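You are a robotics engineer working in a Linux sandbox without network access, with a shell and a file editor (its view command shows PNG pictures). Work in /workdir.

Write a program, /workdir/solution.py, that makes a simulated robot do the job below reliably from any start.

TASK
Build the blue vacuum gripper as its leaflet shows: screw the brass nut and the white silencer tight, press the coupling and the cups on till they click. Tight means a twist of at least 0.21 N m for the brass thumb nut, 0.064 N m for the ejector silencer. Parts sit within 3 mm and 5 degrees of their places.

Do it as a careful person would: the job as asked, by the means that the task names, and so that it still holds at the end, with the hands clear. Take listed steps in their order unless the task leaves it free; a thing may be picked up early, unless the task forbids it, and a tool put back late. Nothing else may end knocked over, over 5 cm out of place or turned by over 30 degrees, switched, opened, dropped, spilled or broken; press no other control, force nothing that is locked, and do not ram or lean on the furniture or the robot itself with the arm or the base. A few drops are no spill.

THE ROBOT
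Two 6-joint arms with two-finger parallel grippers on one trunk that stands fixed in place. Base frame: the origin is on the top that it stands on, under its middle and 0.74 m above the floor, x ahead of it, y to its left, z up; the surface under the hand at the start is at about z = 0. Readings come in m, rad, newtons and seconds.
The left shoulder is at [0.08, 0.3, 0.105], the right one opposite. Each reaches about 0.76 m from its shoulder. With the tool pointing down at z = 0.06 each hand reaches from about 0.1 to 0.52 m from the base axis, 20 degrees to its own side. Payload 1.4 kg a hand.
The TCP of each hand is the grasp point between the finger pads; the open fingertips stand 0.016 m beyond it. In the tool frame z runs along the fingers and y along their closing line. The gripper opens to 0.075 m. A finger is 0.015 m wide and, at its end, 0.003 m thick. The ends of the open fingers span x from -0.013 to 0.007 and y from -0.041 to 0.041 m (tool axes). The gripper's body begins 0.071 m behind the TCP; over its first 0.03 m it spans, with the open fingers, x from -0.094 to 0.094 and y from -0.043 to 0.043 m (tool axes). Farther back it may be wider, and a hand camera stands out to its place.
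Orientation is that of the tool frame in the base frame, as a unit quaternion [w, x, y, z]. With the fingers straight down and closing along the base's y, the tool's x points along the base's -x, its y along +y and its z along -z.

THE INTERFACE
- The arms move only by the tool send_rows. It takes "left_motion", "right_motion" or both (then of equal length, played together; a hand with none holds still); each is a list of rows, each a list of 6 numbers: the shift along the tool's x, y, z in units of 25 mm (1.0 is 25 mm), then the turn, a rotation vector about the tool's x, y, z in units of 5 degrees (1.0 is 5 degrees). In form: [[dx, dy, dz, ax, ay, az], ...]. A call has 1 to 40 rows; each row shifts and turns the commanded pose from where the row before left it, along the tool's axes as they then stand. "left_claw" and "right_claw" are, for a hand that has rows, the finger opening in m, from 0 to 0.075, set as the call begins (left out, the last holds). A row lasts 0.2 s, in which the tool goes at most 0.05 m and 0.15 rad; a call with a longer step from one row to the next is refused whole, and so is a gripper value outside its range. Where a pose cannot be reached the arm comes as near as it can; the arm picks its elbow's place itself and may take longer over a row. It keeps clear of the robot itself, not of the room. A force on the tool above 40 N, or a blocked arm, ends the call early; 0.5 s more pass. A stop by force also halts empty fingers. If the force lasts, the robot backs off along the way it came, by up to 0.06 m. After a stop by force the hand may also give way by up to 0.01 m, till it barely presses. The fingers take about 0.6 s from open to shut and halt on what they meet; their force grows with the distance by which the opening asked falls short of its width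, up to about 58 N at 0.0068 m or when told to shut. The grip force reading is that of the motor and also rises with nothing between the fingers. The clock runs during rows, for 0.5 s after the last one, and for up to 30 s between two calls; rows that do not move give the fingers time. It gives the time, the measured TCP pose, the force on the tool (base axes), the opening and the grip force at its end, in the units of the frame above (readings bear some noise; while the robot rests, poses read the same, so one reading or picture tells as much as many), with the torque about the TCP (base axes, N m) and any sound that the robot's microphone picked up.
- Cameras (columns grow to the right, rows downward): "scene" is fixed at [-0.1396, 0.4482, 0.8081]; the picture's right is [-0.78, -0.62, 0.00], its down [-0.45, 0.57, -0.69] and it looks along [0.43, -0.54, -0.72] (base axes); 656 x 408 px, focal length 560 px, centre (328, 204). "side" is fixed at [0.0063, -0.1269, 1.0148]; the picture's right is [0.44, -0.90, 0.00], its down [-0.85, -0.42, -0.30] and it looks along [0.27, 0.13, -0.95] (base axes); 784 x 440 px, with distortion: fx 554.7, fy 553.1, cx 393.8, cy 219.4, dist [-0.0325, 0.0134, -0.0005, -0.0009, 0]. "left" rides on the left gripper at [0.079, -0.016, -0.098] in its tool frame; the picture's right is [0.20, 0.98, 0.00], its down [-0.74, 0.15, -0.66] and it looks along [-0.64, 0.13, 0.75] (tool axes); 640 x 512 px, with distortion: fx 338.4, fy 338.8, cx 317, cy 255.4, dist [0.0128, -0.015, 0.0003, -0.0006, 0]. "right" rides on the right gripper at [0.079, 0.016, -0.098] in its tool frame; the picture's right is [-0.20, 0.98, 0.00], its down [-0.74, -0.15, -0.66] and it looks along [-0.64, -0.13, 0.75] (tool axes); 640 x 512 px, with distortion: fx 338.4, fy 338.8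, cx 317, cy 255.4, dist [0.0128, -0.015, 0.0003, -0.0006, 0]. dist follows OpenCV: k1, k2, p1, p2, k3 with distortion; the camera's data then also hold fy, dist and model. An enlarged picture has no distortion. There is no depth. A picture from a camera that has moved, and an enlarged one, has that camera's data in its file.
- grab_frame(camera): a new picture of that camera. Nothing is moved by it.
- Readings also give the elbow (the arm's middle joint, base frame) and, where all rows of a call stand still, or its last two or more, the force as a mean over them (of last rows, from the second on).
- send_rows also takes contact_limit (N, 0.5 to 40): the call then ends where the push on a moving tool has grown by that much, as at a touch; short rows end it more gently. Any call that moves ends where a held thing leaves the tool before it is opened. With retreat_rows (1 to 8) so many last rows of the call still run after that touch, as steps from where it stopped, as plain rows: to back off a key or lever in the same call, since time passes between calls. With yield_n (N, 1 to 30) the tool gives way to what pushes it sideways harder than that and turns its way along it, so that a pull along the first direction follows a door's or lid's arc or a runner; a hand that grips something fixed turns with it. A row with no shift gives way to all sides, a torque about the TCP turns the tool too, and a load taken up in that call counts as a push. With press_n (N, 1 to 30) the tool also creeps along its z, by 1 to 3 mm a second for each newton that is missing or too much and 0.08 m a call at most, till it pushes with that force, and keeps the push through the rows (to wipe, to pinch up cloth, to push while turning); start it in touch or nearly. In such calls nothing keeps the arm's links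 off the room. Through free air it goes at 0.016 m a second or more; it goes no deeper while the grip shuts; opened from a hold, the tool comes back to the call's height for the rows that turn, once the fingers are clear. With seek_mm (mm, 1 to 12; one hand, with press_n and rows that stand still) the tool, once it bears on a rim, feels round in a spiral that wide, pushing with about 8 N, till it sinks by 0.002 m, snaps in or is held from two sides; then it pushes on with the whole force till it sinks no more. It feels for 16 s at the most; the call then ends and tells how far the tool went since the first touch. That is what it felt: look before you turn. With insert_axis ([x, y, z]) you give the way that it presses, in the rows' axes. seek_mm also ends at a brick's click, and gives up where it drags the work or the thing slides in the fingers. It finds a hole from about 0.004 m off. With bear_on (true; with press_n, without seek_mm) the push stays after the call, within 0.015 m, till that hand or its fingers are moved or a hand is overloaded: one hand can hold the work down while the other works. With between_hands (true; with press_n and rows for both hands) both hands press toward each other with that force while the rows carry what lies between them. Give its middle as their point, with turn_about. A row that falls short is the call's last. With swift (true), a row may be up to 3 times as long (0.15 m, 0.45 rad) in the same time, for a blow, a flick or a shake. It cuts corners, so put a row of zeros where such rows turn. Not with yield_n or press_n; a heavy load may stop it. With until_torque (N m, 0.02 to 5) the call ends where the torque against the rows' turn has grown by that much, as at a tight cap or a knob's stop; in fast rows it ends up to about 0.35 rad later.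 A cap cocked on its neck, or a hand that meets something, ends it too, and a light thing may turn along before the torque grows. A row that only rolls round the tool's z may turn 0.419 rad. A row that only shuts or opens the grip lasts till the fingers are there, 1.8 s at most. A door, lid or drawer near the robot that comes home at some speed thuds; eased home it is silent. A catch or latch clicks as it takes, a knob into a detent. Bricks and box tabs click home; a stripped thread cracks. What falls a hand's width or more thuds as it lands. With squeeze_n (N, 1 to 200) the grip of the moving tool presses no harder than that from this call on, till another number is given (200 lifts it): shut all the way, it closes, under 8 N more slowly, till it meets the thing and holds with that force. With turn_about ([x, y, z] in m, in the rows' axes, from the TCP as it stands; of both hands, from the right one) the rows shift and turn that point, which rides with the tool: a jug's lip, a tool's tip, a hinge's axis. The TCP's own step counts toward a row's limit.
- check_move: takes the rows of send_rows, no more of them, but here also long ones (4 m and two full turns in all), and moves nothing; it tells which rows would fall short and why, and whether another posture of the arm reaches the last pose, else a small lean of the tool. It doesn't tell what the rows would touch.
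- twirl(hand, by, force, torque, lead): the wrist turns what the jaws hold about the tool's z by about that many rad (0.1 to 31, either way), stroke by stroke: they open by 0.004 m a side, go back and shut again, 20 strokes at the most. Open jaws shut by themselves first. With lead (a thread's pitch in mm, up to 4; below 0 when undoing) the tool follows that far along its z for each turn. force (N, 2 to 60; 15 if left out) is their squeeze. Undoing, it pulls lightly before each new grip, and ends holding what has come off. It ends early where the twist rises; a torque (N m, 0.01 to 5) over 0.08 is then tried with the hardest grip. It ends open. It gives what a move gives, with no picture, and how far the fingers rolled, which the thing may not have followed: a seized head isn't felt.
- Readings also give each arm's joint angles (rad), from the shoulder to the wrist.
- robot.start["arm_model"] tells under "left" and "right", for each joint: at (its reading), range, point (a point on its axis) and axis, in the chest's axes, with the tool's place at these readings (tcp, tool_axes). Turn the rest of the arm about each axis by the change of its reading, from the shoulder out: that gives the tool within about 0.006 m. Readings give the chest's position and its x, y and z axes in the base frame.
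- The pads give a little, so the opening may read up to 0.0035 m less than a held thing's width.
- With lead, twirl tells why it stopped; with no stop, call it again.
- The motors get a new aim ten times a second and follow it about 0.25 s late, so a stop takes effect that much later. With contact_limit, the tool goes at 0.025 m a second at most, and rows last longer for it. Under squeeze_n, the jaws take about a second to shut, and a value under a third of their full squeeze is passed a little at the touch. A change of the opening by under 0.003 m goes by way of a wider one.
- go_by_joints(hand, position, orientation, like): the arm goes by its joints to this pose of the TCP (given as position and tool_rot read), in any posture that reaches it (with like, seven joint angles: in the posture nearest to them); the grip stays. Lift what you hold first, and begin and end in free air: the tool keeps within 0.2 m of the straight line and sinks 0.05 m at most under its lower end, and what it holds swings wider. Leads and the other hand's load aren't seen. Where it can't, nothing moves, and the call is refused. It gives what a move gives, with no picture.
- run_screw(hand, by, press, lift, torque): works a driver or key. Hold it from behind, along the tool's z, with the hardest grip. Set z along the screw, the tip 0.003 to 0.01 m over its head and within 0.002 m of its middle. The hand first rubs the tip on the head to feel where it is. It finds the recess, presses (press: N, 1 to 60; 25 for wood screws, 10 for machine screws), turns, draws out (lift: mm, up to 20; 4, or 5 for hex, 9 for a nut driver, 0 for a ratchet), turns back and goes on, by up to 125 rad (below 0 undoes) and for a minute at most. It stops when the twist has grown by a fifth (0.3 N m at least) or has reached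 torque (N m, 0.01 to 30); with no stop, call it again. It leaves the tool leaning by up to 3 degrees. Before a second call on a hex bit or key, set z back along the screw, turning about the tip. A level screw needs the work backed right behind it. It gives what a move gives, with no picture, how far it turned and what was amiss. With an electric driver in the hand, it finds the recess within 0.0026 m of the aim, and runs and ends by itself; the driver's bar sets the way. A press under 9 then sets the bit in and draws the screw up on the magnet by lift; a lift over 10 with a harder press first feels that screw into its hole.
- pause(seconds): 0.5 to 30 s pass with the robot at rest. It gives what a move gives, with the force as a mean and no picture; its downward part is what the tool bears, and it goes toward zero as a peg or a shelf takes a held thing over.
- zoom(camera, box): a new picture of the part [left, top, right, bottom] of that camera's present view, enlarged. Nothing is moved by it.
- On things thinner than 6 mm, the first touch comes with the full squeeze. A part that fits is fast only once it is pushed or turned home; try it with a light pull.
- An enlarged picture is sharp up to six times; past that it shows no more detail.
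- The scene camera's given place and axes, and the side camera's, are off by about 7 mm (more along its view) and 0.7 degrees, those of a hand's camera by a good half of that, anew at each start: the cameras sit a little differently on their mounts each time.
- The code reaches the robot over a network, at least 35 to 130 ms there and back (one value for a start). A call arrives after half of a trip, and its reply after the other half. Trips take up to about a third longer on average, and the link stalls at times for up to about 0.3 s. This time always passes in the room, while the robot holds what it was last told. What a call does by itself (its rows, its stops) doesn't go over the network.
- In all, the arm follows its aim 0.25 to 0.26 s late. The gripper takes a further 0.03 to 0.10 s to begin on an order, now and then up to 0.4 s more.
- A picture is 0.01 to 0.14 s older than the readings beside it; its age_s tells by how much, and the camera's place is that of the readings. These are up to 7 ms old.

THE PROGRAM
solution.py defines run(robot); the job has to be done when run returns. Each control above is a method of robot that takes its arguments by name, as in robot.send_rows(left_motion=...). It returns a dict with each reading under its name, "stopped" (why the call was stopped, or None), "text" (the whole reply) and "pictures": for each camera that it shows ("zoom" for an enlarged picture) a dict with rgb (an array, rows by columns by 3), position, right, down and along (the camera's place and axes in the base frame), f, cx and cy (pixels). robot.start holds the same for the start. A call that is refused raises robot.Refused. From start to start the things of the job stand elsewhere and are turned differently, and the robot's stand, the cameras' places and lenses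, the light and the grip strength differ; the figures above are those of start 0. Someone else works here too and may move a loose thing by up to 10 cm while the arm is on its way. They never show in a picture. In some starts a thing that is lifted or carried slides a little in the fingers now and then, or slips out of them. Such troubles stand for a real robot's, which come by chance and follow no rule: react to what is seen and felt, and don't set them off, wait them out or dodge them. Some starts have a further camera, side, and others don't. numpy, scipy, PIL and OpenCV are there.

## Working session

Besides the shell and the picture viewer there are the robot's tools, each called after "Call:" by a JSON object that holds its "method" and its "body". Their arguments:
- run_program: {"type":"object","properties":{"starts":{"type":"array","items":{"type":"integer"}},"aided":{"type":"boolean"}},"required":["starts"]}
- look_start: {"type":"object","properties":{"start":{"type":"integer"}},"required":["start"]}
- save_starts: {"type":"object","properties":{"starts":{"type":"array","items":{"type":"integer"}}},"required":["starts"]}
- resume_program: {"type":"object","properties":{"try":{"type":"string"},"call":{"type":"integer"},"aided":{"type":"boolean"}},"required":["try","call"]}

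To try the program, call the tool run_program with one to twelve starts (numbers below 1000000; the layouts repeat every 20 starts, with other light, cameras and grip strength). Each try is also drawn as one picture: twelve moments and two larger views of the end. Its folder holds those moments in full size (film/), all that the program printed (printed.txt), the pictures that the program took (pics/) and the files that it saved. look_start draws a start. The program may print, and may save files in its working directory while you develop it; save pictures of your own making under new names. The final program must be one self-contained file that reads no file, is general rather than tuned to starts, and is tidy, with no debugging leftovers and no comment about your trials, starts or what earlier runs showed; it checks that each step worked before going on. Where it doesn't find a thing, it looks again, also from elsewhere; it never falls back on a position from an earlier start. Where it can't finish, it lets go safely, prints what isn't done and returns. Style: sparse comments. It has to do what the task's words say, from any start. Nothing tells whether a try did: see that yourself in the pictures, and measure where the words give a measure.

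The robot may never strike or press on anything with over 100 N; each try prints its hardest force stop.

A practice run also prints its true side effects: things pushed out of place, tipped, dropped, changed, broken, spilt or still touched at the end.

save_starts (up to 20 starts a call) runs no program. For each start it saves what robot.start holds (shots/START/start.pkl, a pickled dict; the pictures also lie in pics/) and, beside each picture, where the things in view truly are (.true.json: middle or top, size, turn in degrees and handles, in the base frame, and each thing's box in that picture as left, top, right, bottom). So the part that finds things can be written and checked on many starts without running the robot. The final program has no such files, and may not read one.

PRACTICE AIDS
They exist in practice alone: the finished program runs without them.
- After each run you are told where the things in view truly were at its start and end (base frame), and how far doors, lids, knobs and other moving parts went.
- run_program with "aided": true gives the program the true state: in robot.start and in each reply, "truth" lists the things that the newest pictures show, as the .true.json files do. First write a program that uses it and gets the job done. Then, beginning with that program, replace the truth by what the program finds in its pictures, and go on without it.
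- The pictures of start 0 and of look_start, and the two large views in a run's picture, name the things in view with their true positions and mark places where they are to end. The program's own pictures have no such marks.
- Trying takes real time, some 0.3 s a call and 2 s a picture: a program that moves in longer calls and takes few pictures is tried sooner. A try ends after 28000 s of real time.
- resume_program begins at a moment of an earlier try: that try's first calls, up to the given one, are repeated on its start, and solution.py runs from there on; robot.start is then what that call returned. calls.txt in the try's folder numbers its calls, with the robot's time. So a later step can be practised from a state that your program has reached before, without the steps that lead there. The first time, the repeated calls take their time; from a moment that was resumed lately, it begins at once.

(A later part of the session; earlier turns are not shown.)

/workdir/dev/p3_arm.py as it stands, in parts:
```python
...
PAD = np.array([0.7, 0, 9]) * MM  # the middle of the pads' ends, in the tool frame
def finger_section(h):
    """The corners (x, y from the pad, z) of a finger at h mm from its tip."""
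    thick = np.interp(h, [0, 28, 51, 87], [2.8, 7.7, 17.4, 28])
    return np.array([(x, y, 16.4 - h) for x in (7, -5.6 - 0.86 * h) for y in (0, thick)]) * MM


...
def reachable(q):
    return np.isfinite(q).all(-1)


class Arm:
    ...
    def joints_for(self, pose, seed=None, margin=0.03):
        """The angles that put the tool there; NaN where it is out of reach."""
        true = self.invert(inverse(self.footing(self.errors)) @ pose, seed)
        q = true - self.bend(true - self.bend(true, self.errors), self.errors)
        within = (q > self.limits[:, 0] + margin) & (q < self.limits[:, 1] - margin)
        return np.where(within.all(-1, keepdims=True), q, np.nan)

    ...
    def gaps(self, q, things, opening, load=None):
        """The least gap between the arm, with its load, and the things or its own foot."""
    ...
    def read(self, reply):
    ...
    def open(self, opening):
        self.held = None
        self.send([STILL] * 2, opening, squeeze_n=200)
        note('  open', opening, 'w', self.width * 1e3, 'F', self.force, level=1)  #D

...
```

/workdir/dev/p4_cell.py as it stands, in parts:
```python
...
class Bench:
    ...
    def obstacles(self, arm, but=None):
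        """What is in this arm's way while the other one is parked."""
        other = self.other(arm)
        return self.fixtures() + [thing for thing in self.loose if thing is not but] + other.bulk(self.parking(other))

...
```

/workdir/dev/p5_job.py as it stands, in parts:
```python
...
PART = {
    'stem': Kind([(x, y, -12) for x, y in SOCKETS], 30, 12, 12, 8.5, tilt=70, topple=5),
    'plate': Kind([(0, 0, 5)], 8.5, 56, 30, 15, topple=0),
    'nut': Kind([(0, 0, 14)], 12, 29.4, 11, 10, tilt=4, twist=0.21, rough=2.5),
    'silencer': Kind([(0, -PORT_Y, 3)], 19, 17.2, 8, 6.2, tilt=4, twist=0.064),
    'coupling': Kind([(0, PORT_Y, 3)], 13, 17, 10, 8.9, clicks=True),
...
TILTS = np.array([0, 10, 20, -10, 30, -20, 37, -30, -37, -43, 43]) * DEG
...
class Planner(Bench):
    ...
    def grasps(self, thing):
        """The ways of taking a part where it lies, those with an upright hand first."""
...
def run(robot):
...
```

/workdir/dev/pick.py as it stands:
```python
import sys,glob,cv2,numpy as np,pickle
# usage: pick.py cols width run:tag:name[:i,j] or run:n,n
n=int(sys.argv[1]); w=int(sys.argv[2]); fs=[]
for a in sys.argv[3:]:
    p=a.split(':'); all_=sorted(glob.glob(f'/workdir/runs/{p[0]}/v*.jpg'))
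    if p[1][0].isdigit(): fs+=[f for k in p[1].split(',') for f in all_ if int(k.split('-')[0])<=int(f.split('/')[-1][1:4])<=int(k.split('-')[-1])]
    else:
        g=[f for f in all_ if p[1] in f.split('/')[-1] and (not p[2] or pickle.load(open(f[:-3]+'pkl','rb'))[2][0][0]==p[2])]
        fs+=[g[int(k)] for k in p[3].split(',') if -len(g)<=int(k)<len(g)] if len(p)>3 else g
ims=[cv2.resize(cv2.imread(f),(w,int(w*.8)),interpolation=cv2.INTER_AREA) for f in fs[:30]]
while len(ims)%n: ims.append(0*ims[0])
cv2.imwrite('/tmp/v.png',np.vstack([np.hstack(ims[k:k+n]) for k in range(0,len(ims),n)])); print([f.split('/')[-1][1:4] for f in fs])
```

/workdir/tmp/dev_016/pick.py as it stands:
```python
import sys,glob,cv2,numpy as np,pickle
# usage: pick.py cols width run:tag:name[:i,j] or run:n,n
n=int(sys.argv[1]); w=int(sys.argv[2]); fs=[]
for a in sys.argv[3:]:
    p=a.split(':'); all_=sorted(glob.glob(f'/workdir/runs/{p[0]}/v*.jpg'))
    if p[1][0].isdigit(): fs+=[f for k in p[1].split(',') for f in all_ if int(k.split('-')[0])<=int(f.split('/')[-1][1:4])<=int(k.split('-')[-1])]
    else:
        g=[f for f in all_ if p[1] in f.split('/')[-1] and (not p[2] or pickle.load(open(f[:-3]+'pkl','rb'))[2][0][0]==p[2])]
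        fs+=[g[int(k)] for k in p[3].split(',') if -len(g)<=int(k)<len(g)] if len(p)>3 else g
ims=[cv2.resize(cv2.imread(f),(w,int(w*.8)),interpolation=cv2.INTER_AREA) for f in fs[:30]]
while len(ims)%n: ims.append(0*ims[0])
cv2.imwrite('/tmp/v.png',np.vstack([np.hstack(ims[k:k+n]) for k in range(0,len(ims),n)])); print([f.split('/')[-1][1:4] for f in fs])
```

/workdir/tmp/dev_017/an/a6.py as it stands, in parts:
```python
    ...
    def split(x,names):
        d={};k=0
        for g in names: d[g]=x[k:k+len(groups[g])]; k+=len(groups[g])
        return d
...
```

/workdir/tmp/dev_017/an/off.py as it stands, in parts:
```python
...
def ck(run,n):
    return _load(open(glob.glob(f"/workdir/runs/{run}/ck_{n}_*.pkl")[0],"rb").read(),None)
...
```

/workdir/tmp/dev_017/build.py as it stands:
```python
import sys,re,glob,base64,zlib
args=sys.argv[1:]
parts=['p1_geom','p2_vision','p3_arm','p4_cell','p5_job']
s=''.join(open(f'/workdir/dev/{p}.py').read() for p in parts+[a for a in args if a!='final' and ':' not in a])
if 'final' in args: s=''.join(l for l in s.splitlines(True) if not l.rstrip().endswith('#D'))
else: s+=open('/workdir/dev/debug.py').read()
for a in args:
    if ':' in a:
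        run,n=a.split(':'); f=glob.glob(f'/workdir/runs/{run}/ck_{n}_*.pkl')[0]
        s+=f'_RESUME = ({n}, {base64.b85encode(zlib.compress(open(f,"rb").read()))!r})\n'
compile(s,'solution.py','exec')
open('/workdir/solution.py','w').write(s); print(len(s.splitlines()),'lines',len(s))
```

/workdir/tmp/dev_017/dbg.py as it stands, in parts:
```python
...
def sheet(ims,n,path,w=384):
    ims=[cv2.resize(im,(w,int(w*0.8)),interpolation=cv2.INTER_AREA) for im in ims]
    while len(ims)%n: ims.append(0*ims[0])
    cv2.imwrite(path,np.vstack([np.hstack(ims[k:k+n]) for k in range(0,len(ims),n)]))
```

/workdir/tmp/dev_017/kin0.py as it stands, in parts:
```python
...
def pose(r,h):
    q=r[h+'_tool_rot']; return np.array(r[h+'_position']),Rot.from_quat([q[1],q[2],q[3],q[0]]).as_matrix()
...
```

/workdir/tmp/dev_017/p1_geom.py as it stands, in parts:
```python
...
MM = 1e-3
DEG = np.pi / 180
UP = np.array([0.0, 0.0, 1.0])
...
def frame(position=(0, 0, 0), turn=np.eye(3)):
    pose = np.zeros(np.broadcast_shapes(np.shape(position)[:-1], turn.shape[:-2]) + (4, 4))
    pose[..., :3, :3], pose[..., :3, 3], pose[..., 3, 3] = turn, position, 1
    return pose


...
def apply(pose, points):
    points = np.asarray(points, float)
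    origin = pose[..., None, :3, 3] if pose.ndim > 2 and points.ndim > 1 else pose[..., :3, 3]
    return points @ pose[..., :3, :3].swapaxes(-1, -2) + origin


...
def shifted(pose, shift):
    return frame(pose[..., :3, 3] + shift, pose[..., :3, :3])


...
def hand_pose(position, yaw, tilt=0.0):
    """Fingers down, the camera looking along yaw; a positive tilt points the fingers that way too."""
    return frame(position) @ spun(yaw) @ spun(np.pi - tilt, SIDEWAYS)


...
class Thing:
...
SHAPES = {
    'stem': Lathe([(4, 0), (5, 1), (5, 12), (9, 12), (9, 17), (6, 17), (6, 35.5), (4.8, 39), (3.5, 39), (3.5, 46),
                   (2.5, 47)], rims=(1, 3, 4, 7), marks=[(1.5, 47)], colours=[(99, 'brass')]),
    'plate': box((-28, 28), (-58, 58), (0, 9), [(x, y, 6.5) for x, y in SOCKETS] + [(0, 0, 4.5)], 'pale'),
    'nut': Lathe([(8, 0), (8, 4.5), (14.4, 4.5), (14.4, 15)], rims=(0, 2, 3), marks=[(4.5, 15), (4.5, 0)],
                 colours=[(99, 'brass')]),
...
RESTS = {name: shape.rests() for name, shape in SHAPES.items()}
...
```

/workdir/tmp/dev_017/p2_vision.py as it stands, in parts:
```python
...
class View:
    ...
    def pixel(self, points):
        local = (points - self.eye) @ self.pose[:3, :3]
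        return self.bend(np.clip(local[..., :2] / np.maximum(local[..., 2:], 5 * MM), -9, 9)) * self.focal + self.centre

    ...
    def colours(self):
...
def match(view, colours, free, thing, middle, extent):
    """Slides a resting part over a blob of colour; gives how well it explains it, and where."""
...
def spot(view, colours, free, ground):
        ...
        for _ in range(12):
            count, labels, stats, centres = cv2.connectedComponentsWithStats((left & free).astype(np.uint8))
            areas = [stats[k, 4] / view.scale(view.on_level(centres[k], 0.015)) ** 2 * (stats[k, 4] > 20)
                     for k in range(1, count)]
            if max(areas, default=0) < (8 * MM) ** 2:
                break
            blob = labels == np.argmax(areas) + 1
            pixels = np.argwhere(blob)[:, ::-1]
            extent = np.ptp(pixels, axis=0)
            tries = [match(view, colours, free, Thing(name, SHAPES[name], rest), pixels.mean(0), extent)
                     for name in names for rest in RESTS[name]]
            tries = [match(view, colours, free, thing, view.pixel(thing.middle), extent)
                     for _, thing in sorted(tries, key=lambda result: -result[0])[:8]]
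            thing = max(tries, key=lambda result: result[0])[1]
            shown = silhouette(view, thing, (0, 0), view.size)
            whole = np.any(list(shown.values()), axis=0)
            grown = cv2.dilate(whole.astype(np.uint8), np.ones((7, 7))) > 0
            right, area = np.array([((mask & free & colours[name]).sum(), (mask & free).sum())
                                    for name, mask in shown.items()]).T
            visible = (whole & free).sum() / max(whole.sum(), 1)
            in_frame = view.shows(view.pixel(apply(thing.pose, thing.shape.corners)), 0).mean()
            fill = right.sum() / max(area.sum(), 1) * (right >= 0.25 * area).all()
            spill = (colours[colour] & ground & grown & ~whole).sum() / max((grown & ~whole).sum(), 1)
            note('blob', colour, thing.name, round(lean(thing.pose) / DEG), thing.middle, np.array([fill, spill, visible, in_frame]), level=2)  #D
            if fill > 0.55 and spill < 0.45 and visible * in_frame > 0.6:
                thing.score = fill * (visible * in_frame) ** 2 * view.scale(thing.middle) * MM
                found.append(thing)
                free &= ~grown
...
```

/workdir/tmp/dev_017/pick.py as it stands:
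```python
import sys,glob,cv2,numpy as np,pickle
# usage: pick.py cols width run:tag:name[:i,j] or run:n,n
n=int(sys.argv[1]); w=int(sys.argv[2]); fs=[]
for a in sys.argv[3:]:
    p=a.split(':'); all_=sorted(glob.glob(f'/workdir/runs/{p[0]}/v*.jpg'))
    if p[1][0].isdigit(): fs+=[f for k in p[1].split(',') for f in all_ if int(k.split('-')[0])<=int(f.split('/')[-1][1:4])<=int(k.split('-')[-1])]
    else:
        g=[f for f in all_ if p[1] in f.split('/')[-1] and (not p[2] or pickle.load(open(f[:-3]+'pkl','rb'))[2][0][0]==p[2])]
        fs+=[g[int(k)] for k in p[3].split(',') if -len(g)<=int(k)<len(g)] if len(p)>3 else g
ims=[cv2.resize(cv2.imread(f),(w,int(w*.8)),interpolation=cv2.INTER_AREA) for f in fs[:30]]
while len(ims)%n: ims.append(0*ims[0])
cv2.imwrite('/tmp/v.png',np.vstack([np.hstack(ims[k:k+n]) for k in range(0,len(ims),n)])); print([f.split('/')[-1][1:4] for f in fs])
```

View /workdir/runs/018_start4/film.png

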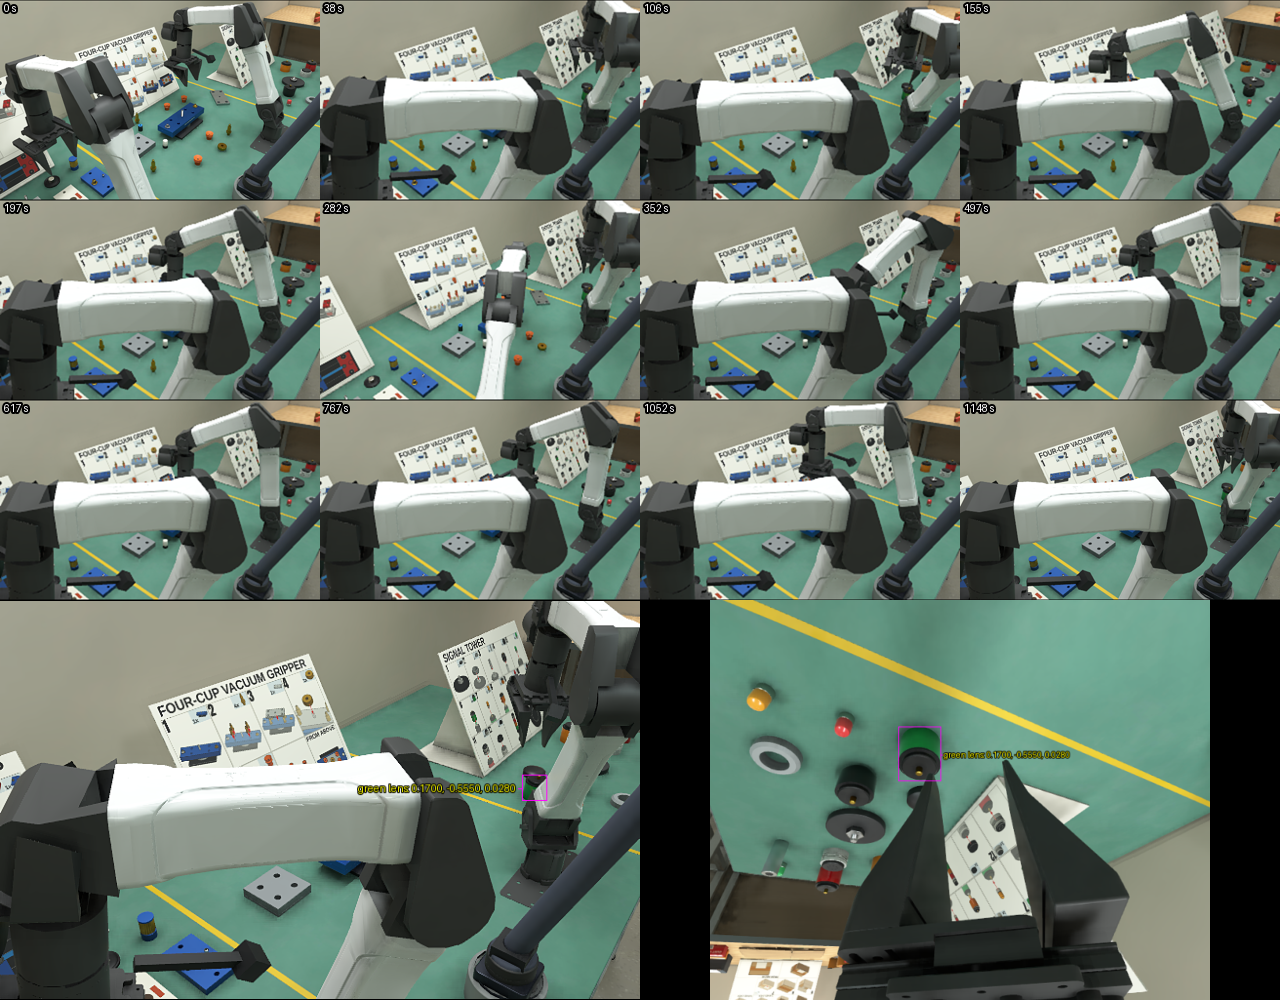

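```bash
cd /workdir; grep -v '^  ' runs/018_start3/log.txt | grep -vE 'seen-nom|\] body|held|align' | cut -c1-250 | tail -n 60; ls runs/018_start3 | grep ck; grep -v '^  ' runs/018_start4/log.txt | grep -vE 'seen-nom|\] body|held|align' | cut -c1-250 | head -70
```

```text
[152 #44] observe right 36 ['rac0', 'cup0', 'cup0', 'nut0', 'pla0', 'cup0', 'ste0', 'ste0', 'cou0', 'pla0', 'pla0', 'rac0', 'cup0', 'ste99', 'ste0', 'rac0']
[173 #47] observe left 30 ['rac0', 'cup0', 'cup0', 'nut0', 'pla0', 'cup0', 'ste0', 'ste0', 'cou0', 'pla0', 'pla0', 'rac0', 'cup0', 'ste99', 'ste0', 'rac0']
[189 #50] observe right 24 ['rac0', 'cup0', 'cup0', 'nut0', 'pla0', 'cup0', 'ste0', 'ste0', 'cou0', 'pla0', 'pla0', 'rac0', 'cup0', 'ste99', 'ste0', 'rac0']
[200 #52] observe right 18 ['rac0', 'cup0', 'cup0', 'nut0', 'pla0', 'cup0', 'ste0', 'ste0', 'cou0', 'pla0', 'pla0', 'rac0', 'cup0', 'ste99', 'ste0', 'rac0']
[209 #54] observe right 14 ['rac0', 'cup0', 'cup0', 'nut0', 'pla0', 'cup0', 'ste0', 'ste0', 'cou0', 'pla0', 'pla0', 'rac0', 'cup0', 'ste99', 'ste0', 'rac0']
[223 #56] observe right 11 ['rac0', 'cup0', 'cup0', 'nut0', 'pla0', 'cup0', 'ste0', 'ste0', 'cou0', 'pla0', 'pla0', 'rac0', 'cup0', 'ste99', 'ste0', 'rac0']
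[232 #59] observe left 9 ['rac0', 'cup0', 'cup0', 'nut0', 'pla0', 'cup0', 'ste0', 'ste0', 'cou0', 'pla0', 'pla0', 'rac0', 'cup0', 'ste99', 'ste0', 'rac0']
[232 #59] MARK stem
[232 #59] PLAN stem direct [ 128.8 -191.7   23.5]mm right 3.1 tilt 0 None
[247 #62] part stem [np.float64(0.78), np.float64(0.22)] 110 [ 130.2 -189.5   -0.2]mm [ 1.4  2.2 -0.2  6.   0.2 -0. ]
[247 #63] observe right 9 ['rac0', 'cup0', 'cup0', 'nut0', 'pla0', 'cup0', 'ste0', 'ste0', 'cou0', 'pla0', 'pla0', 'rac0', 'cup0', 'ste99', 'ste0', 'rac0']
[258 #65] in tool [ 1.3  1.   0.2 -3.4  4.1 -2.4]
[274 #75] peck stem [0. 0. 0.]mm miss [0.  0.4 3.4]mm F [2.4 1.9 1.2] 
[276 #76] press 3 [ 0.7  0.6 -0.7]mm F [-0.5 -0.9  1.3] 
[280 #80] INSPECT stem [0.78 0.78 0.78 0.39] 106 height -0.459 was 0
[280 #80] MARK stem
[280 #80] PLAN stem direct [100.7  18.2  23.5]mm right 3 tilt 0 None
[286 #83] part stem [np.float64(0.76), np.float64(0.28)] 108 [100.6  21.6   2.3]mm [-0.1  3.4  2.3 11.5 12.4  0. ]
[286 #84] observe right 9 ['rac0', 'cup0', 'cup0', 'nut0', 'pla0', 'cup0', 'ste0', 'cou0', 'pla0', 'pla0', 'rac0', 'cup0', 'ste99', 'ste1', 'rac0']
[297 #87] in tool [-0.5  0.8 -0.4  0.  -0.1 -1.5]
[314 #97] peck stem [0. 0. 0.]mm miss [ 2.   1.3 11. ]mm F [ 0.3 -0.3  4.6] 
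[317 #98] peck stem [0. 0. 0.]mm miss [0.1 0.6 4.9]mm F [1.  0.9 0.4] 
[318 #99] press 3 [ 0.5  1.  -0.7]mm F [1.  0.6 0.6] 
[322 #103] INSPECT stem [0.74 0.76 0.74 0.43] 101 height -0.269 was 0
[322 #103] MARK stem
[322 #103] PLAN stem direct [432.2  97.5  23.5]mm left 4.1 tilt 10 None
[335 #108] part stem [np.float64(0.86), np.float64(0.25)] 125 [430.6  95.8  -0.9]mm [-1.6 -1.6 -0.9 10.9  5.2 -0. ]
[335 #109] observe left 9 ['rac0', 'cup0', 'cup0', 'nut0', 'pla0', 'cup0', 'ste1', 'cou0', 'pla0', 'rac0', 'cup0', 'ste99', 'rac0', 'rac0', 'rac0', 'rac0']
[350 #111] in tool [ 0.6 -0.1 -0.6  1.7 -1.  -5.2]
[368 #121] peck stem [0. 0. 0.]mm miss [ 0.9 -0.9 12.3]mm F [ 2.5 -5.   3.8] 
[371 #122] peck stem [0. 0. 0.]mm miss [-0.   1.   3.4]mm F [-2.3  5.9 -1.8] 
[373 #123] press 3 [-0.5  1.5  0.1]mm F [ 0.7 -1.6  2.7] 
[377 #127] INSPECT stem [0.91 0.91 0.91 0.49] 125 height -0.374 was 0.135
[377 #127] MARK stem
[377 #127] TROUBLE no hand can take the stem
[377 #127] MARK stem
[382 #129] observe left 16 ['rac0', 'cup0', 'cup0', 'nut0', 'pla0', 'cup0', 'cou0', 'pla0', 'rac0', 'cup0', 'rac0', 'rac0', 'rac0', 'rac0', 'ste99']
[382 #129] TROUBLE no hand can take the stem
[382 #129] MARK stem
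[387 #131] observe left 15 ['rac0', 'cup0', 'cup0', 'nut0', 'pla0', 'cup0', 'cou0', 'pla0', 'rac0', 'cup0', 'rac0', 'rac0', 'rac0', 'rac0', 'ste99']
[387 #131] TROUBLE no hand can take the stem
[387 #131] MARK stem
[393 #133] observe left 15 ['rac0', 'cup0', 'cup0', 'nut0', 'pla0', 'cup0', 'cou0', 'pla0', 'rac0', 'cup0', 'rac0', 'rac0', 'rac0', 'rac0', 'ste99']
[393 #133] TROUBLE no hand can take the stem
[393 #133] MARK stem
[409 #136] observe right 11 ['rac0', 'cup0', 'cup0', 'nut0', 'pla0', 'cup0', 'cou0', 'pla0', 'rac0', 'cup0', 'rac0', 'rac0', 'rac0', 'pla0', 'ste99']
[409 #136] TROUBLE no hand can take the stem
[409 #136] MARK stem
[416 #138] observe right 11 ['rac0', 'cup0', 'cup0', 'nut0', 'pla0', 'cup0', 'cou0', 'pla0', 'rac0', 'cup0', 'rac0', 'rac0', 'rac0', 'pla0', 'ste99']
[416 #138] TROUBLE no hand can take the stem
[416 #138] MARK stem
[422 #140] observe right 11 ['rac0', 'cup0', 'cup0', 'nut0', 'pla0', 'cup0', 'cou0', 'pla0', 'rac0', 'cup0', 'rac0', 'rac0', 'rac0', 'pla0', 'ste99']
[422 #140] TROUBLE no hand can take the stem
[422 #140] MARK stem
[428 #142] observe right 14 ['rac0', 'cup0', 'cup0', 'nut0', 'pla0', 'cup0', 'cou0', 'pla0', 'rac0', 'cup0', 'rac0', 'rac0', 'rac0', 'rac0', 'ste99']
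[428 #142] TROUBLE no hand can take the stem
[428 #142] MARK stem
[434 #144] observe right 12 ['rac0', 'cup0', 'cup0', 'nut0', 'pla0', 'cup0', 'cou0', 'pla0', 'rac0', 'cup0', 'rac0', 'rac0', 'rac0', 'rac0', 'ste99']
[434 #144] TROUBLE no hand can take the stem
[443 #145] cpu 211
ck_103_stem.pkl
ck_127_stem.pkl
ck_129_stem.pkl
ck_131_stem.pkl
ck_133_stem.pkl
ck_136_stem.pkl
ck_138_stem.pkl
ck_140_stem.pkl
ck_142_stem.pkl
ck_59_stem.pkl
ck_80_stem.pkl
[9 #7] seat right [ 5.7 -5.7 -0.8 -4.7 -2.1  2.9] 0.924
[18 #12] observe right 678 ['rac0', 'sil0', 'cup0', 'cup0']
[26 #15] observe right 607 ['rac0', 'sil0', 'cup0', 'cup0', 'cou0']
[26 #15] calibrated right [ -0.3 -12.9   5.4   5.  -30.9 -27.2   0.   -0.   -0.7  -1.7  -2.8  -0.    5.6  -5.6  -0.8  -4.6  -1.1   3. ] [ 338.3 -156.6   44.3    0.2    5.7   10.3]
[42 #18] seat left [-0.7  0.5 -1.2 -3.5  0.   1.8] 0.953
[42 #20] observe left 554 ['rac0', 'sil0', 'cup0', 'cup0', 'cou0', 'ste0', 'ste0']
[57 #23] observe left 503 ['rac0', 'sil0', 'cup0', 'cup0', 'cou0', 'ste0', 'ste0', 'cup0', 'ste0']
[68 #26] observe left 416 ['rac0', 'sil0', 'cup0', 'cup0', 'cou0', 'ste0', 'ste0', 'cup0', 'ste0']
[68 #26] calibrated left [ -8.9   5.9 -10.4   8.3  -5.2  82.4  -2.2  -0.3  -0.2   5.8  -6.7   0.6  -0.8   0.3  -1.3  -4.8   1.4   0.5] [ 338.3 -156.6   44.3    0.2    5.7   10.3]
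[86 #29] observe right 290 ['rac0', 'sil0', 'cup0', 'cup0', 'cou0', 'ste0', 'ste0', 'cup0', 'ste0', 'pla0']
[95 #31] observe right 207 ['rac0', 'sil0', 'cup0', 'cup0', 'cou0', 'ste0', 'ste0', 'cup0', 'ste0', 'pla0', 'cup0', 'nut0']
[106 #33] observe right 153 ['rac0', 'sil0', 'cup0', 'cup0', 'cou0', 'ste0', 'ste0', 'cup0', 'ste0', 'pla0', 'cup0', 'nut0']
[111 #35] observe right 112 ['rac0', 'sil0', 'cup0', 'cup0', 'cou0', 'ste0', 'ste0', 'cup0', 'ste0', 'pla0', 'cup0', 'nut0', 'ste0']
[111 #35] MARK stem
[111 #35] PLAN stem direct [479.2 -62.9  23.5]mm right 5.1 tilt 0 None
[123 #37] part stem [np.float64(0.87), np.float64(0.28)] 124 [479.2 -63.1  -1.2]mm [-0.  -0.2 -1.2 -2.4  4.  -0. ]
[123 #38] observe right 111 ['rac0', 'sil0', 'cup0', 'cup0', 'cou0', 'ste0', 'ste0', 'cup0', 'ste0', 'pla0', 'cup0', 'nut0', 'ste0']
[134 #40] in tool [ 0.8 -0.9 -0.9  7.   4.7  1.4]
[158 #50] peck stem [0. 0. 0.]mm miss [0.5 0.2 5.1]mm F [ 1.  -0.4  0.2] 
[160 #51] press 3 [1.2 0.5 0.4]mm F [-0.8 -0.4  1.6] 
[164 #55] INSPECT stem [0.79 0.77 0.78 0.41] 107 height -0.366 was 0.449
[164 #55] MARK stem
[164 #55] PLAN stem direct [ 180.8 -218.5   23.5]mm right 3 tilt 0 None
[168 #57] part stem [np.float64(0.88), np.float64(0.2)] 124 [ 179.7 -218.4   -0.8]mm [-1.1  0.1 -0.8  0.8  2.2 -0. ]
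[168 #58] observe right 107 ['rac0', 'sil0', 'cup0', 'cup0', 'cou0', 'ste0', 'cup0', 'ste0', 'pla0', 'cup0', 'nut0', 'ste0']
[179 #60] in tool [ 1.6 -0.1 -0.5  1.6  6.4 -3.5]
[194 #69] peck stem [0. 0. 0.]mm miss [0.5 0.6 3.2]mm F [-200. -600.  200.]mm 
[195 #70] press 3 [ 1.2 -0.4 -0.5]mm F [0.9 0.8 4. ] 
[199 #74] INSPECT stem [0.76 0.77 0.78 0.46] 102 height -0.538 was 0
[199 #74] MARK stem
[199 #74] PLAN stem direct [265.6  87.3  23.5]mm right 3.5 tilt 0 None
[209 #78] part stem [np.float64(0.83), np.float64(0.27)] 119 [266.4  86.    1.4]mm [ 0.8 -1.3  1.4  3.4  2.3 -0. ]
[209 #79] observe right 98 ['rac0', 'sil0', 'cup0', 'cup0', 'cou0', 'ste0', 'cup0', 'ste0', 'pla0', 'cup0', 'nut0']
[213 #80] in tool [-0.3 -0.6 -1.8  7.7 -0.9  7.5]
[231 #90] peck stem [0. 0. 0.]mm miss [-0.1  1.2  5.1]mm F [-0.2 -0.1  1.2] 
[233 #91] press 3 [-0.1  1.3 -0.4]mm F [1.2 0.9 4. ] 
[237 #95] INSPECT stem [0.81 0.84 0.8  0.54] 110 height -0.0937 was 0
[237 #95] MARK stem
[237 #95] PLAN stem direct [459.4 124.2  23.5]mm left 6.3 tilt 30 None
[250 #100] part stem [np.float64(0.77), np.float64(0.18)] 120 [461.4 122.9   0.5]mm [ 2.  -1.3  0.5  4.3  8.3 -0. ]
[250 #101] observe left 98 ['rac0', 'sil0', 'cup0', 'cup0', 'cou0', 'ste1', 'cup0', 'pla0', 'cup0', 'nut0', 'rac0', 'rac0', 'rac0']
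[264 #103] in tool [-1.4 -0.5 -0.8  4.9 -1.6 -2.8]
[282 #113] peck stem [0. 0. 0.]mm miss [0.6 0.3 0.6]mm F [ 5.5 -9.8  4. ] 
[284 #114] press 3 [ 0.3  0.6 -1.2]mm F [ 2.5 -2.8  5.4] 
[287 #118] INSPECT stem [0.73 0.76 0.53 0.4 ] 99 height -0.0739 was 0
[287 #118] MARK plate
[287 #118] PLAN plate direct [ 332.7 -426.7    5.5]mm right 5 tilt 0 None
[297 #120] TROUBLE no free way for the right arm
[297 #120] MARK plate
[297 #120] PLAN plate direct [ 332.7 -426.7    5.5]mm right 5.3 tilt 0 None
[297 #120] TROUBLE no free way for the right arm
[297 #120] MARK plate
[297 #120] PLAN plate direct [ 332.7 -426.7    5.5]mm right 6.5 tilt 10 None
[304 #123] part plate [np.float64(0.89)] 208 [ 333.5 -427.7    1.9]mm [  0.8  -1.    0.9 -13.6  -0.1  -0.9]
[304 #124] observe right 96 ['rac0', 'sil0', 'cup0', 'cup0', 'cou0', 'cup0', 'pla1', 'cup0', 'nut0', 'rac0', 'rac0', 'rac0']
[310 #126] in tool [-0.7 -0.1 -0.7  1.6 -1.4  1.1]
[329 #136] peck plate [-0.  0.  0.]mm miss [ 0.5 -0.3 23.2]mm F [-0.9  0.9 -1.6] 
[332 #137] peck plate [-0.  0.  0.]mm miss [-0.1 -0.1 18. ]mm F [1.  0.8 0.9] 
[335 #138] peck plate [-0.  0.  0.]mm miss [ 0.2 -0.2 12.1]mm F [-0.8 -0.2 -1.2] 
[337 #139] press 3 [-1.2  0.3  0.6]mm F [ 0.7 -1.2  0.4] 
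[341 #143] INSPECT plate [0.46 0.57 0.44 0.6  0.69 0.59 0.93 0.58] 156 height 0.241 was 0.629
[341 #143] MARK nut
[341 #143] PLAN nut direct [ 158.9 -135.5    7.5]mm right 6.7 tilt 0 None
[348 #147] part nut [np.float64(0.95), np.float64(0.6)] 104 [ 158.9 -135.7   -0.7]mm [-0.01 -0.17 -0.67 -0.79 -0.81 -0.  ]
[348 #148] observe right 95 ['rac0', 'sil0', 'cup0', 'cup0', 'cou0', 'cup0', 'cup0', 'nut0', 'rac0', 'rac0', 'rac0']
[352 #149] in tool [ 0.2  0.1  2.2 -2.8  1.8 -1.5]
[368 #159] peck nut [-0.  0.  0.]mm miss [ 2.3  1.6 11.3]mm F [0.6 0.6 5.7] 
[371 #160] peck nut [-0.  0.  0.]mm miss [-0.4  1.   7. ]mm F [1.2 1.  3.7] 
[371 #160] span -192 height 6.99
[378 #162] stroke 0 squeeze 21.4 h 6.33 twist 0.07 M [ -20. -100.   70.] F [27. 13. 29.] e [-5.9 -5.  14.2 -7.6 -3.3 15.5] w 28.6 23.9 
```

```bash
cd /workdir; ls runs/018_start3 | grep observe.jpg | head -30 | tr '\n' ' '; grep -E 'observe' runs/018_start3/log.txt | head -14 | cut -c1-200; python dev/pick.py 2>&1 | tail -1; cat dev/sheet.py; python - <<'EOF'
import glob,subprocess
n=[int(f.split('/v')[-1][:3]) for f in sorted(glob.glob('/workdir/runs/018_start3/v*_observe.jpg'))][:12]
subprocess.run(['python','dev/sheet.py','018_start3',','.join(map(str,n)),'3','640'],cwd='/workdir')
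EOF
```

```text
v005_observe.jpg v007_observe.jpg v010_observe.jpg v012_observe.jpg v014_observe.jpg v015_observe.jpg v016_observe.jpg v017_observe.jpg v018_observe.jpg v019_observe.jpg v020_observe.jpg v021_observe.jpg v022_observe.jpg v023_observe.jpg v024_observe.jpg v025_observe.jpg v026_observe.jpg v027_observe.jpg v029_observe.jpg v038_observe.jpg v047_observe.jpg v055_observe.jpg v056_observe.jpg v057_observe.jpg v058_observe.jpg v059_observe.jpg v060_observe.jpg v061_observe.jpg v062_observe.jpg [16 #12] observe right 528 ['rac0', 'cup0', 'cup0', 'nut0']
[26 #15] observe right 432 ['rac0', 'cup0', 'cup0', 'nut0', 'pla0', 'pla0', 'cup0', 'ste0']
[46 #20] observe left 400 ['rac0', 'cup0', 'cup0', 'nut0', 'pla0', 'pla0', 'cup0', 'ste0', 'ste0', 'cou0']
[62 #23] observe left 379 ['rac0', 'cup0', 'cup0', 'nut0', 'pla0', 'pla0', 'cup0', 'ste0', 'ste0', 'cou0', 'pla0', 'pla0']
[74 #26] observe left 347 ['rac0', 'cup0', 'cup0', 'nut0', 'pla0', 'cup0', 'ste0', 'ste0', 'cou0', 'pla0', 'pla0', 'rac0']
[85 #28] observe left 241 ['rac0', 'cup0', 'cup0', 'nut0', 'pla0', 'cup0', 'ste0', 'ste0', 'cou0', 'pla0', 'pla0', 'rac0', 'cup0', 'ste99', 'ste0']
[100 #31] observe right 160 ['rac0', 'cup0', 'cup0', 'nut0', 'pla0', 'cup0', 'ste0', 'ste0', 'cou0', 'pla0', 'pla0', 'rac0', 'cup0', 'ste99', 'ste0']
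[109 #34] observe left 123 ['rac0', 'cup0', 'cup0', 'nut0', 'pla0', 'cup0', 'ste0', 'ste0', 'cou0', 'pla0', 'pla0', 'rac0', 'cup0', 'ste99', 'ste0']
[120 #37] observe left 82 ['rac0', 'cup0', 'cup0', 'nut0', 'pla0', 'cup0', 'ste0', 'ste0', 'cou0', 'pla0', 'pla0', 'rac0', 'cup0', 'ste99', 'ste0']
[132 #40] observe right 57 ['rac0', 'cup0', 'cup0', 'nut0', 'pla0', 'cup0', 'ste0', 'ste0', 'cou0', 'pla0', 'pla0', 'rac0', 'cup0', 'ste99', 'ste0']
[138 #42] observe right 46 ['rac0', 'cup0', 'cup0', 'nut0', 'pla0', 'cup0', 'ste0', 'ste0', 'cou0', 'pla0', 'pla0', 'rac0', 'cup0', 'ste99', 'ste0']
[152 #44] observe right 36 ['rac0', 'cup0', 'cup0', 'nut0', 'pla0', 'cup0', 'ste0', 'ste0', 'cou0', 'pla0', 'pla0', 'rac0', 'cup0', 'ste99', 'ste0', 'rac0']
[173 #47] observe left 30 ['rac0', 'cup0', 'cup0', 'nut0', 'pla0', 'cup0', 'ste0', 'ste0', 'cou0', 'pla0', 'pla0', 'rac0', 'cup0', 'ste99', 'ste0', 'rac0']
[189 #50] observe right 24 ['rac0', 'cup0', 'cup0', 'nut0', 'pla0', 'cup0', 'ste0', 'ste0', 'cou0', 'pla0', 'pla0', 'rac0', 'cup0', 'ste99', 'ste0', 'rac0']
IndexError: list index out of range
import sys,glob,cv2,numpy as np
d=sys.argv[1]; pat=sys.argv[2]; n=int(sys.argv[3]) if len(sys.argv)>3 else 4; w=int(sys.argv[4]) if len(sys.argv)>4 else 480
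fs=sorted(glob.glob(f'/workdir/runs/{d}/v*.jpg'))
if pat[0].isdigit():
    keep=set()
    for p in pat.split(','):
        a=p.split('-'); keep|=set(range(int(a[0]),int(a[-1])+1))
    fs=[f for f in fs if int(f.split('/')[-1][1:4]) in keep]
else: fs=[f for f in fs if any(p in f.split('/')[-1] for p in pat.split(','))]
ims=[cv2.resize(cv2.imread(f),(w,int(w*.8)),interpolation=cv2.INTER_AREA) for f in fs[:30]]
while len(ims)%n: ims.append(0*ims[0])
cv2.imwrite('/tmp/v.png',np.vstack([np.hstack(ims[k:k+n]) for k in range(0,len(ims),n)])); print(len(fs))
12
```

View /tmp/v.png

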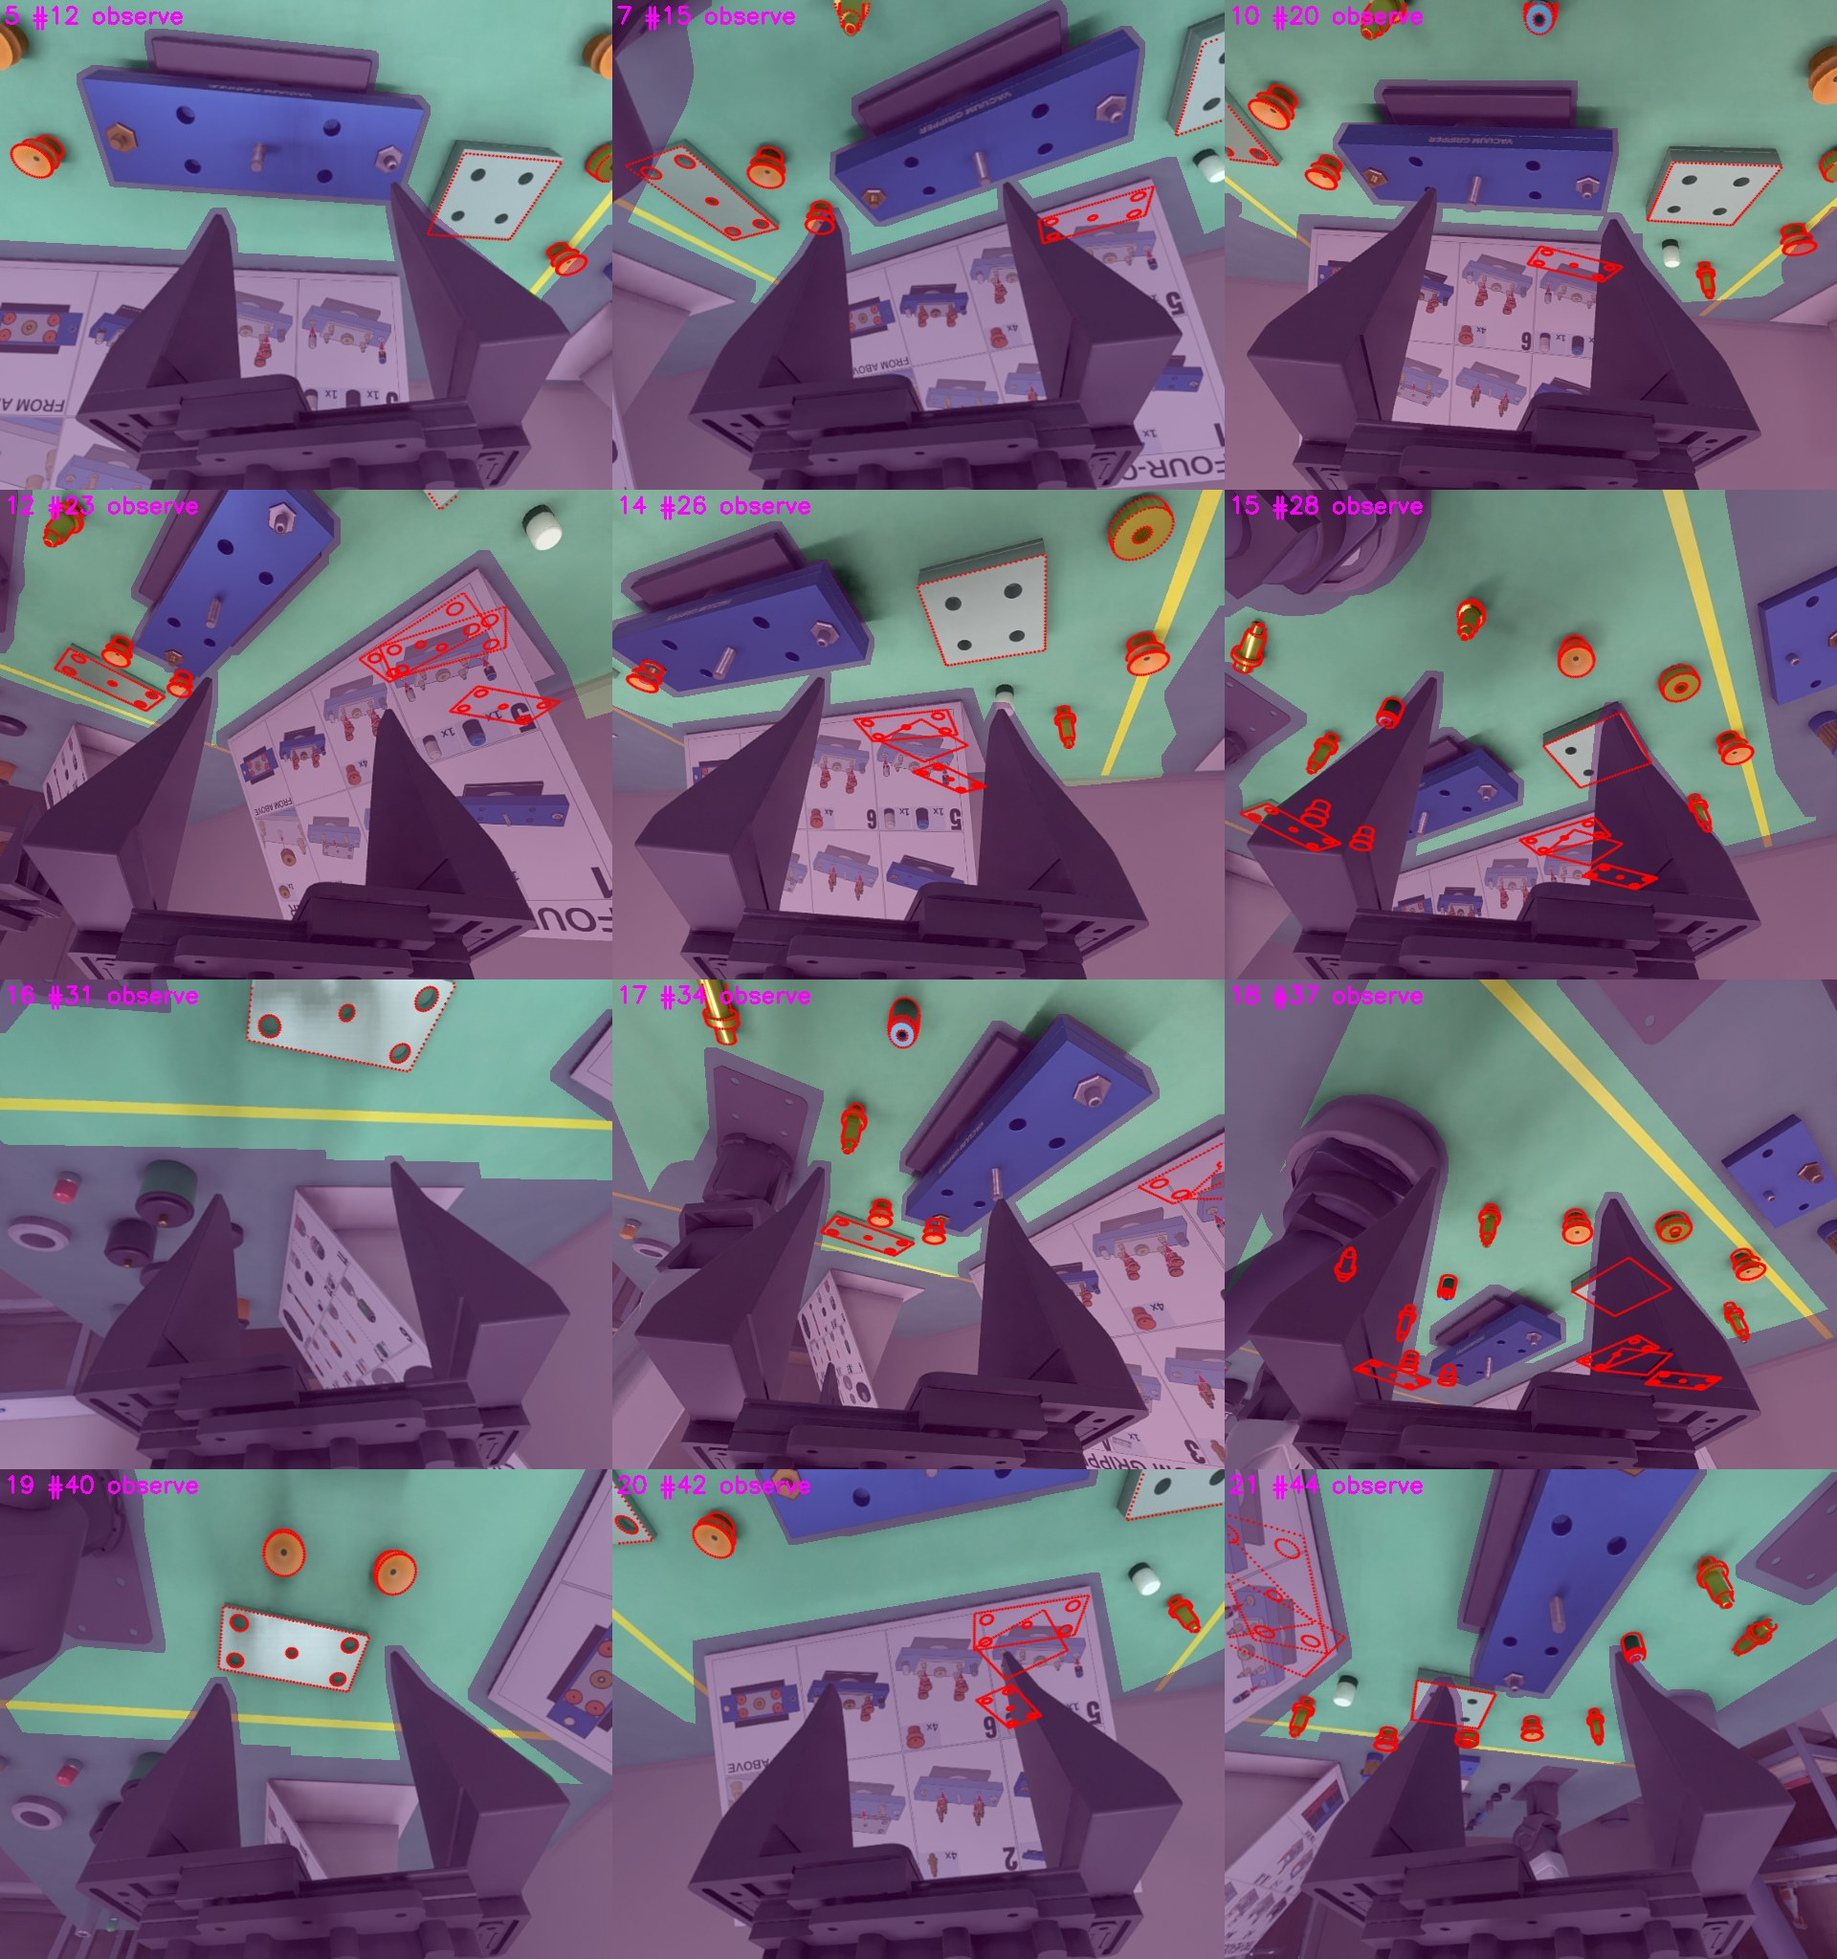

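```bash
cd /workdir && python - <<'EOF'
p='dev/p2_vision.py'; s=open(p).read()
s=s.replace('''            extent = np.ptp(pixels, axis=0)
            tries = [match(view, colours, free, Thing(name, SHAPES[name], rest), pixels.mean(0), extent)
                     for name in names for rest in RESTS[name]]
            tries = [match(view, colours, free, thing, view.pixel(thing.middle), extent)
''','''            extent, usable = np.ptp(pixels, axis=0), free & ground if colour == 'pale' else free
            tries = [match(view, colours, usable, Thing(name, SHAPES[name], rest), pixels.mean(0), extent)
                     for name in names for rest in RESTS[name]]
            tries = [match(view, colours, usable, thing, view.pixel(thing.middle), extent)
''')
s=s.replace('''((mask & free & colours[name]).sum(), (mask & free).sum())''','''((mask & usable & colours[name]).sum(), (mask & usable).sum())''')
s=s.replace('''visible = (whole & free).sum()''','''visible = (whole & usable).sum()''')
open(p,'w').write(s)
EOF
python dev/build.py; cat > /tmp/a.py <<'EOF'
exec(open('/workdir/dev/an/off.py').read())
job=ck('018_start3',127)
t=[t for t in job.loose if t.name=='stem'][0]
print(t.pose, t.middle)
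for arm in job.arms: print(arm.side, arm.limits.T, arm.points[0])
kind=PART['stem']; axis=t.pose[:3,2]
yaws=np.arctan2(axis[1], axis[0]) + np.array([0, np.pi])
print('yaws',yaws/DEG)
for tilt in TILTS:
    tools = hand_pose(apply(t.pose, UP * kind.grip), yaws, tilt) @ frame(-PAD)
    tips = apply(tools[0], finger_section(0))[:, 2].min()
    tools = shifted(tools, UP * max(1.5 * MM - tips, 0))
    for arm in job.arms:
        q=arm.joints_for(tools,margin=-1)
        for k in range(2):
            if reachable(q[k]):
                g=[(round(float(arm.gaps(q[k],[o],kind.opening))*1e3),o.name) for o in job.obstacles(arm,t)]
                print(round(tilt/DEG),arm.side,k,q[k].round(2), bool(reachable(arm.joints_for(tools[k],margin=0.04))), sorted(g)[:2])
print(list(job.grasps(t)))
EOF
python /tmp/a.py 2>&1 | cut -c1-200
```

```text
1953 lines 98615
Traceback (most recent call last):
  File "/tmp/a.py", line 3, in <module>
    t=[t for t in job.loose if t.name=='stem'][0]
      ~~~~~~~~~~~~~~~~~~~~~~~~~~~~~~~~~~~~~~~~^^^
IndexError: list index out of range
```

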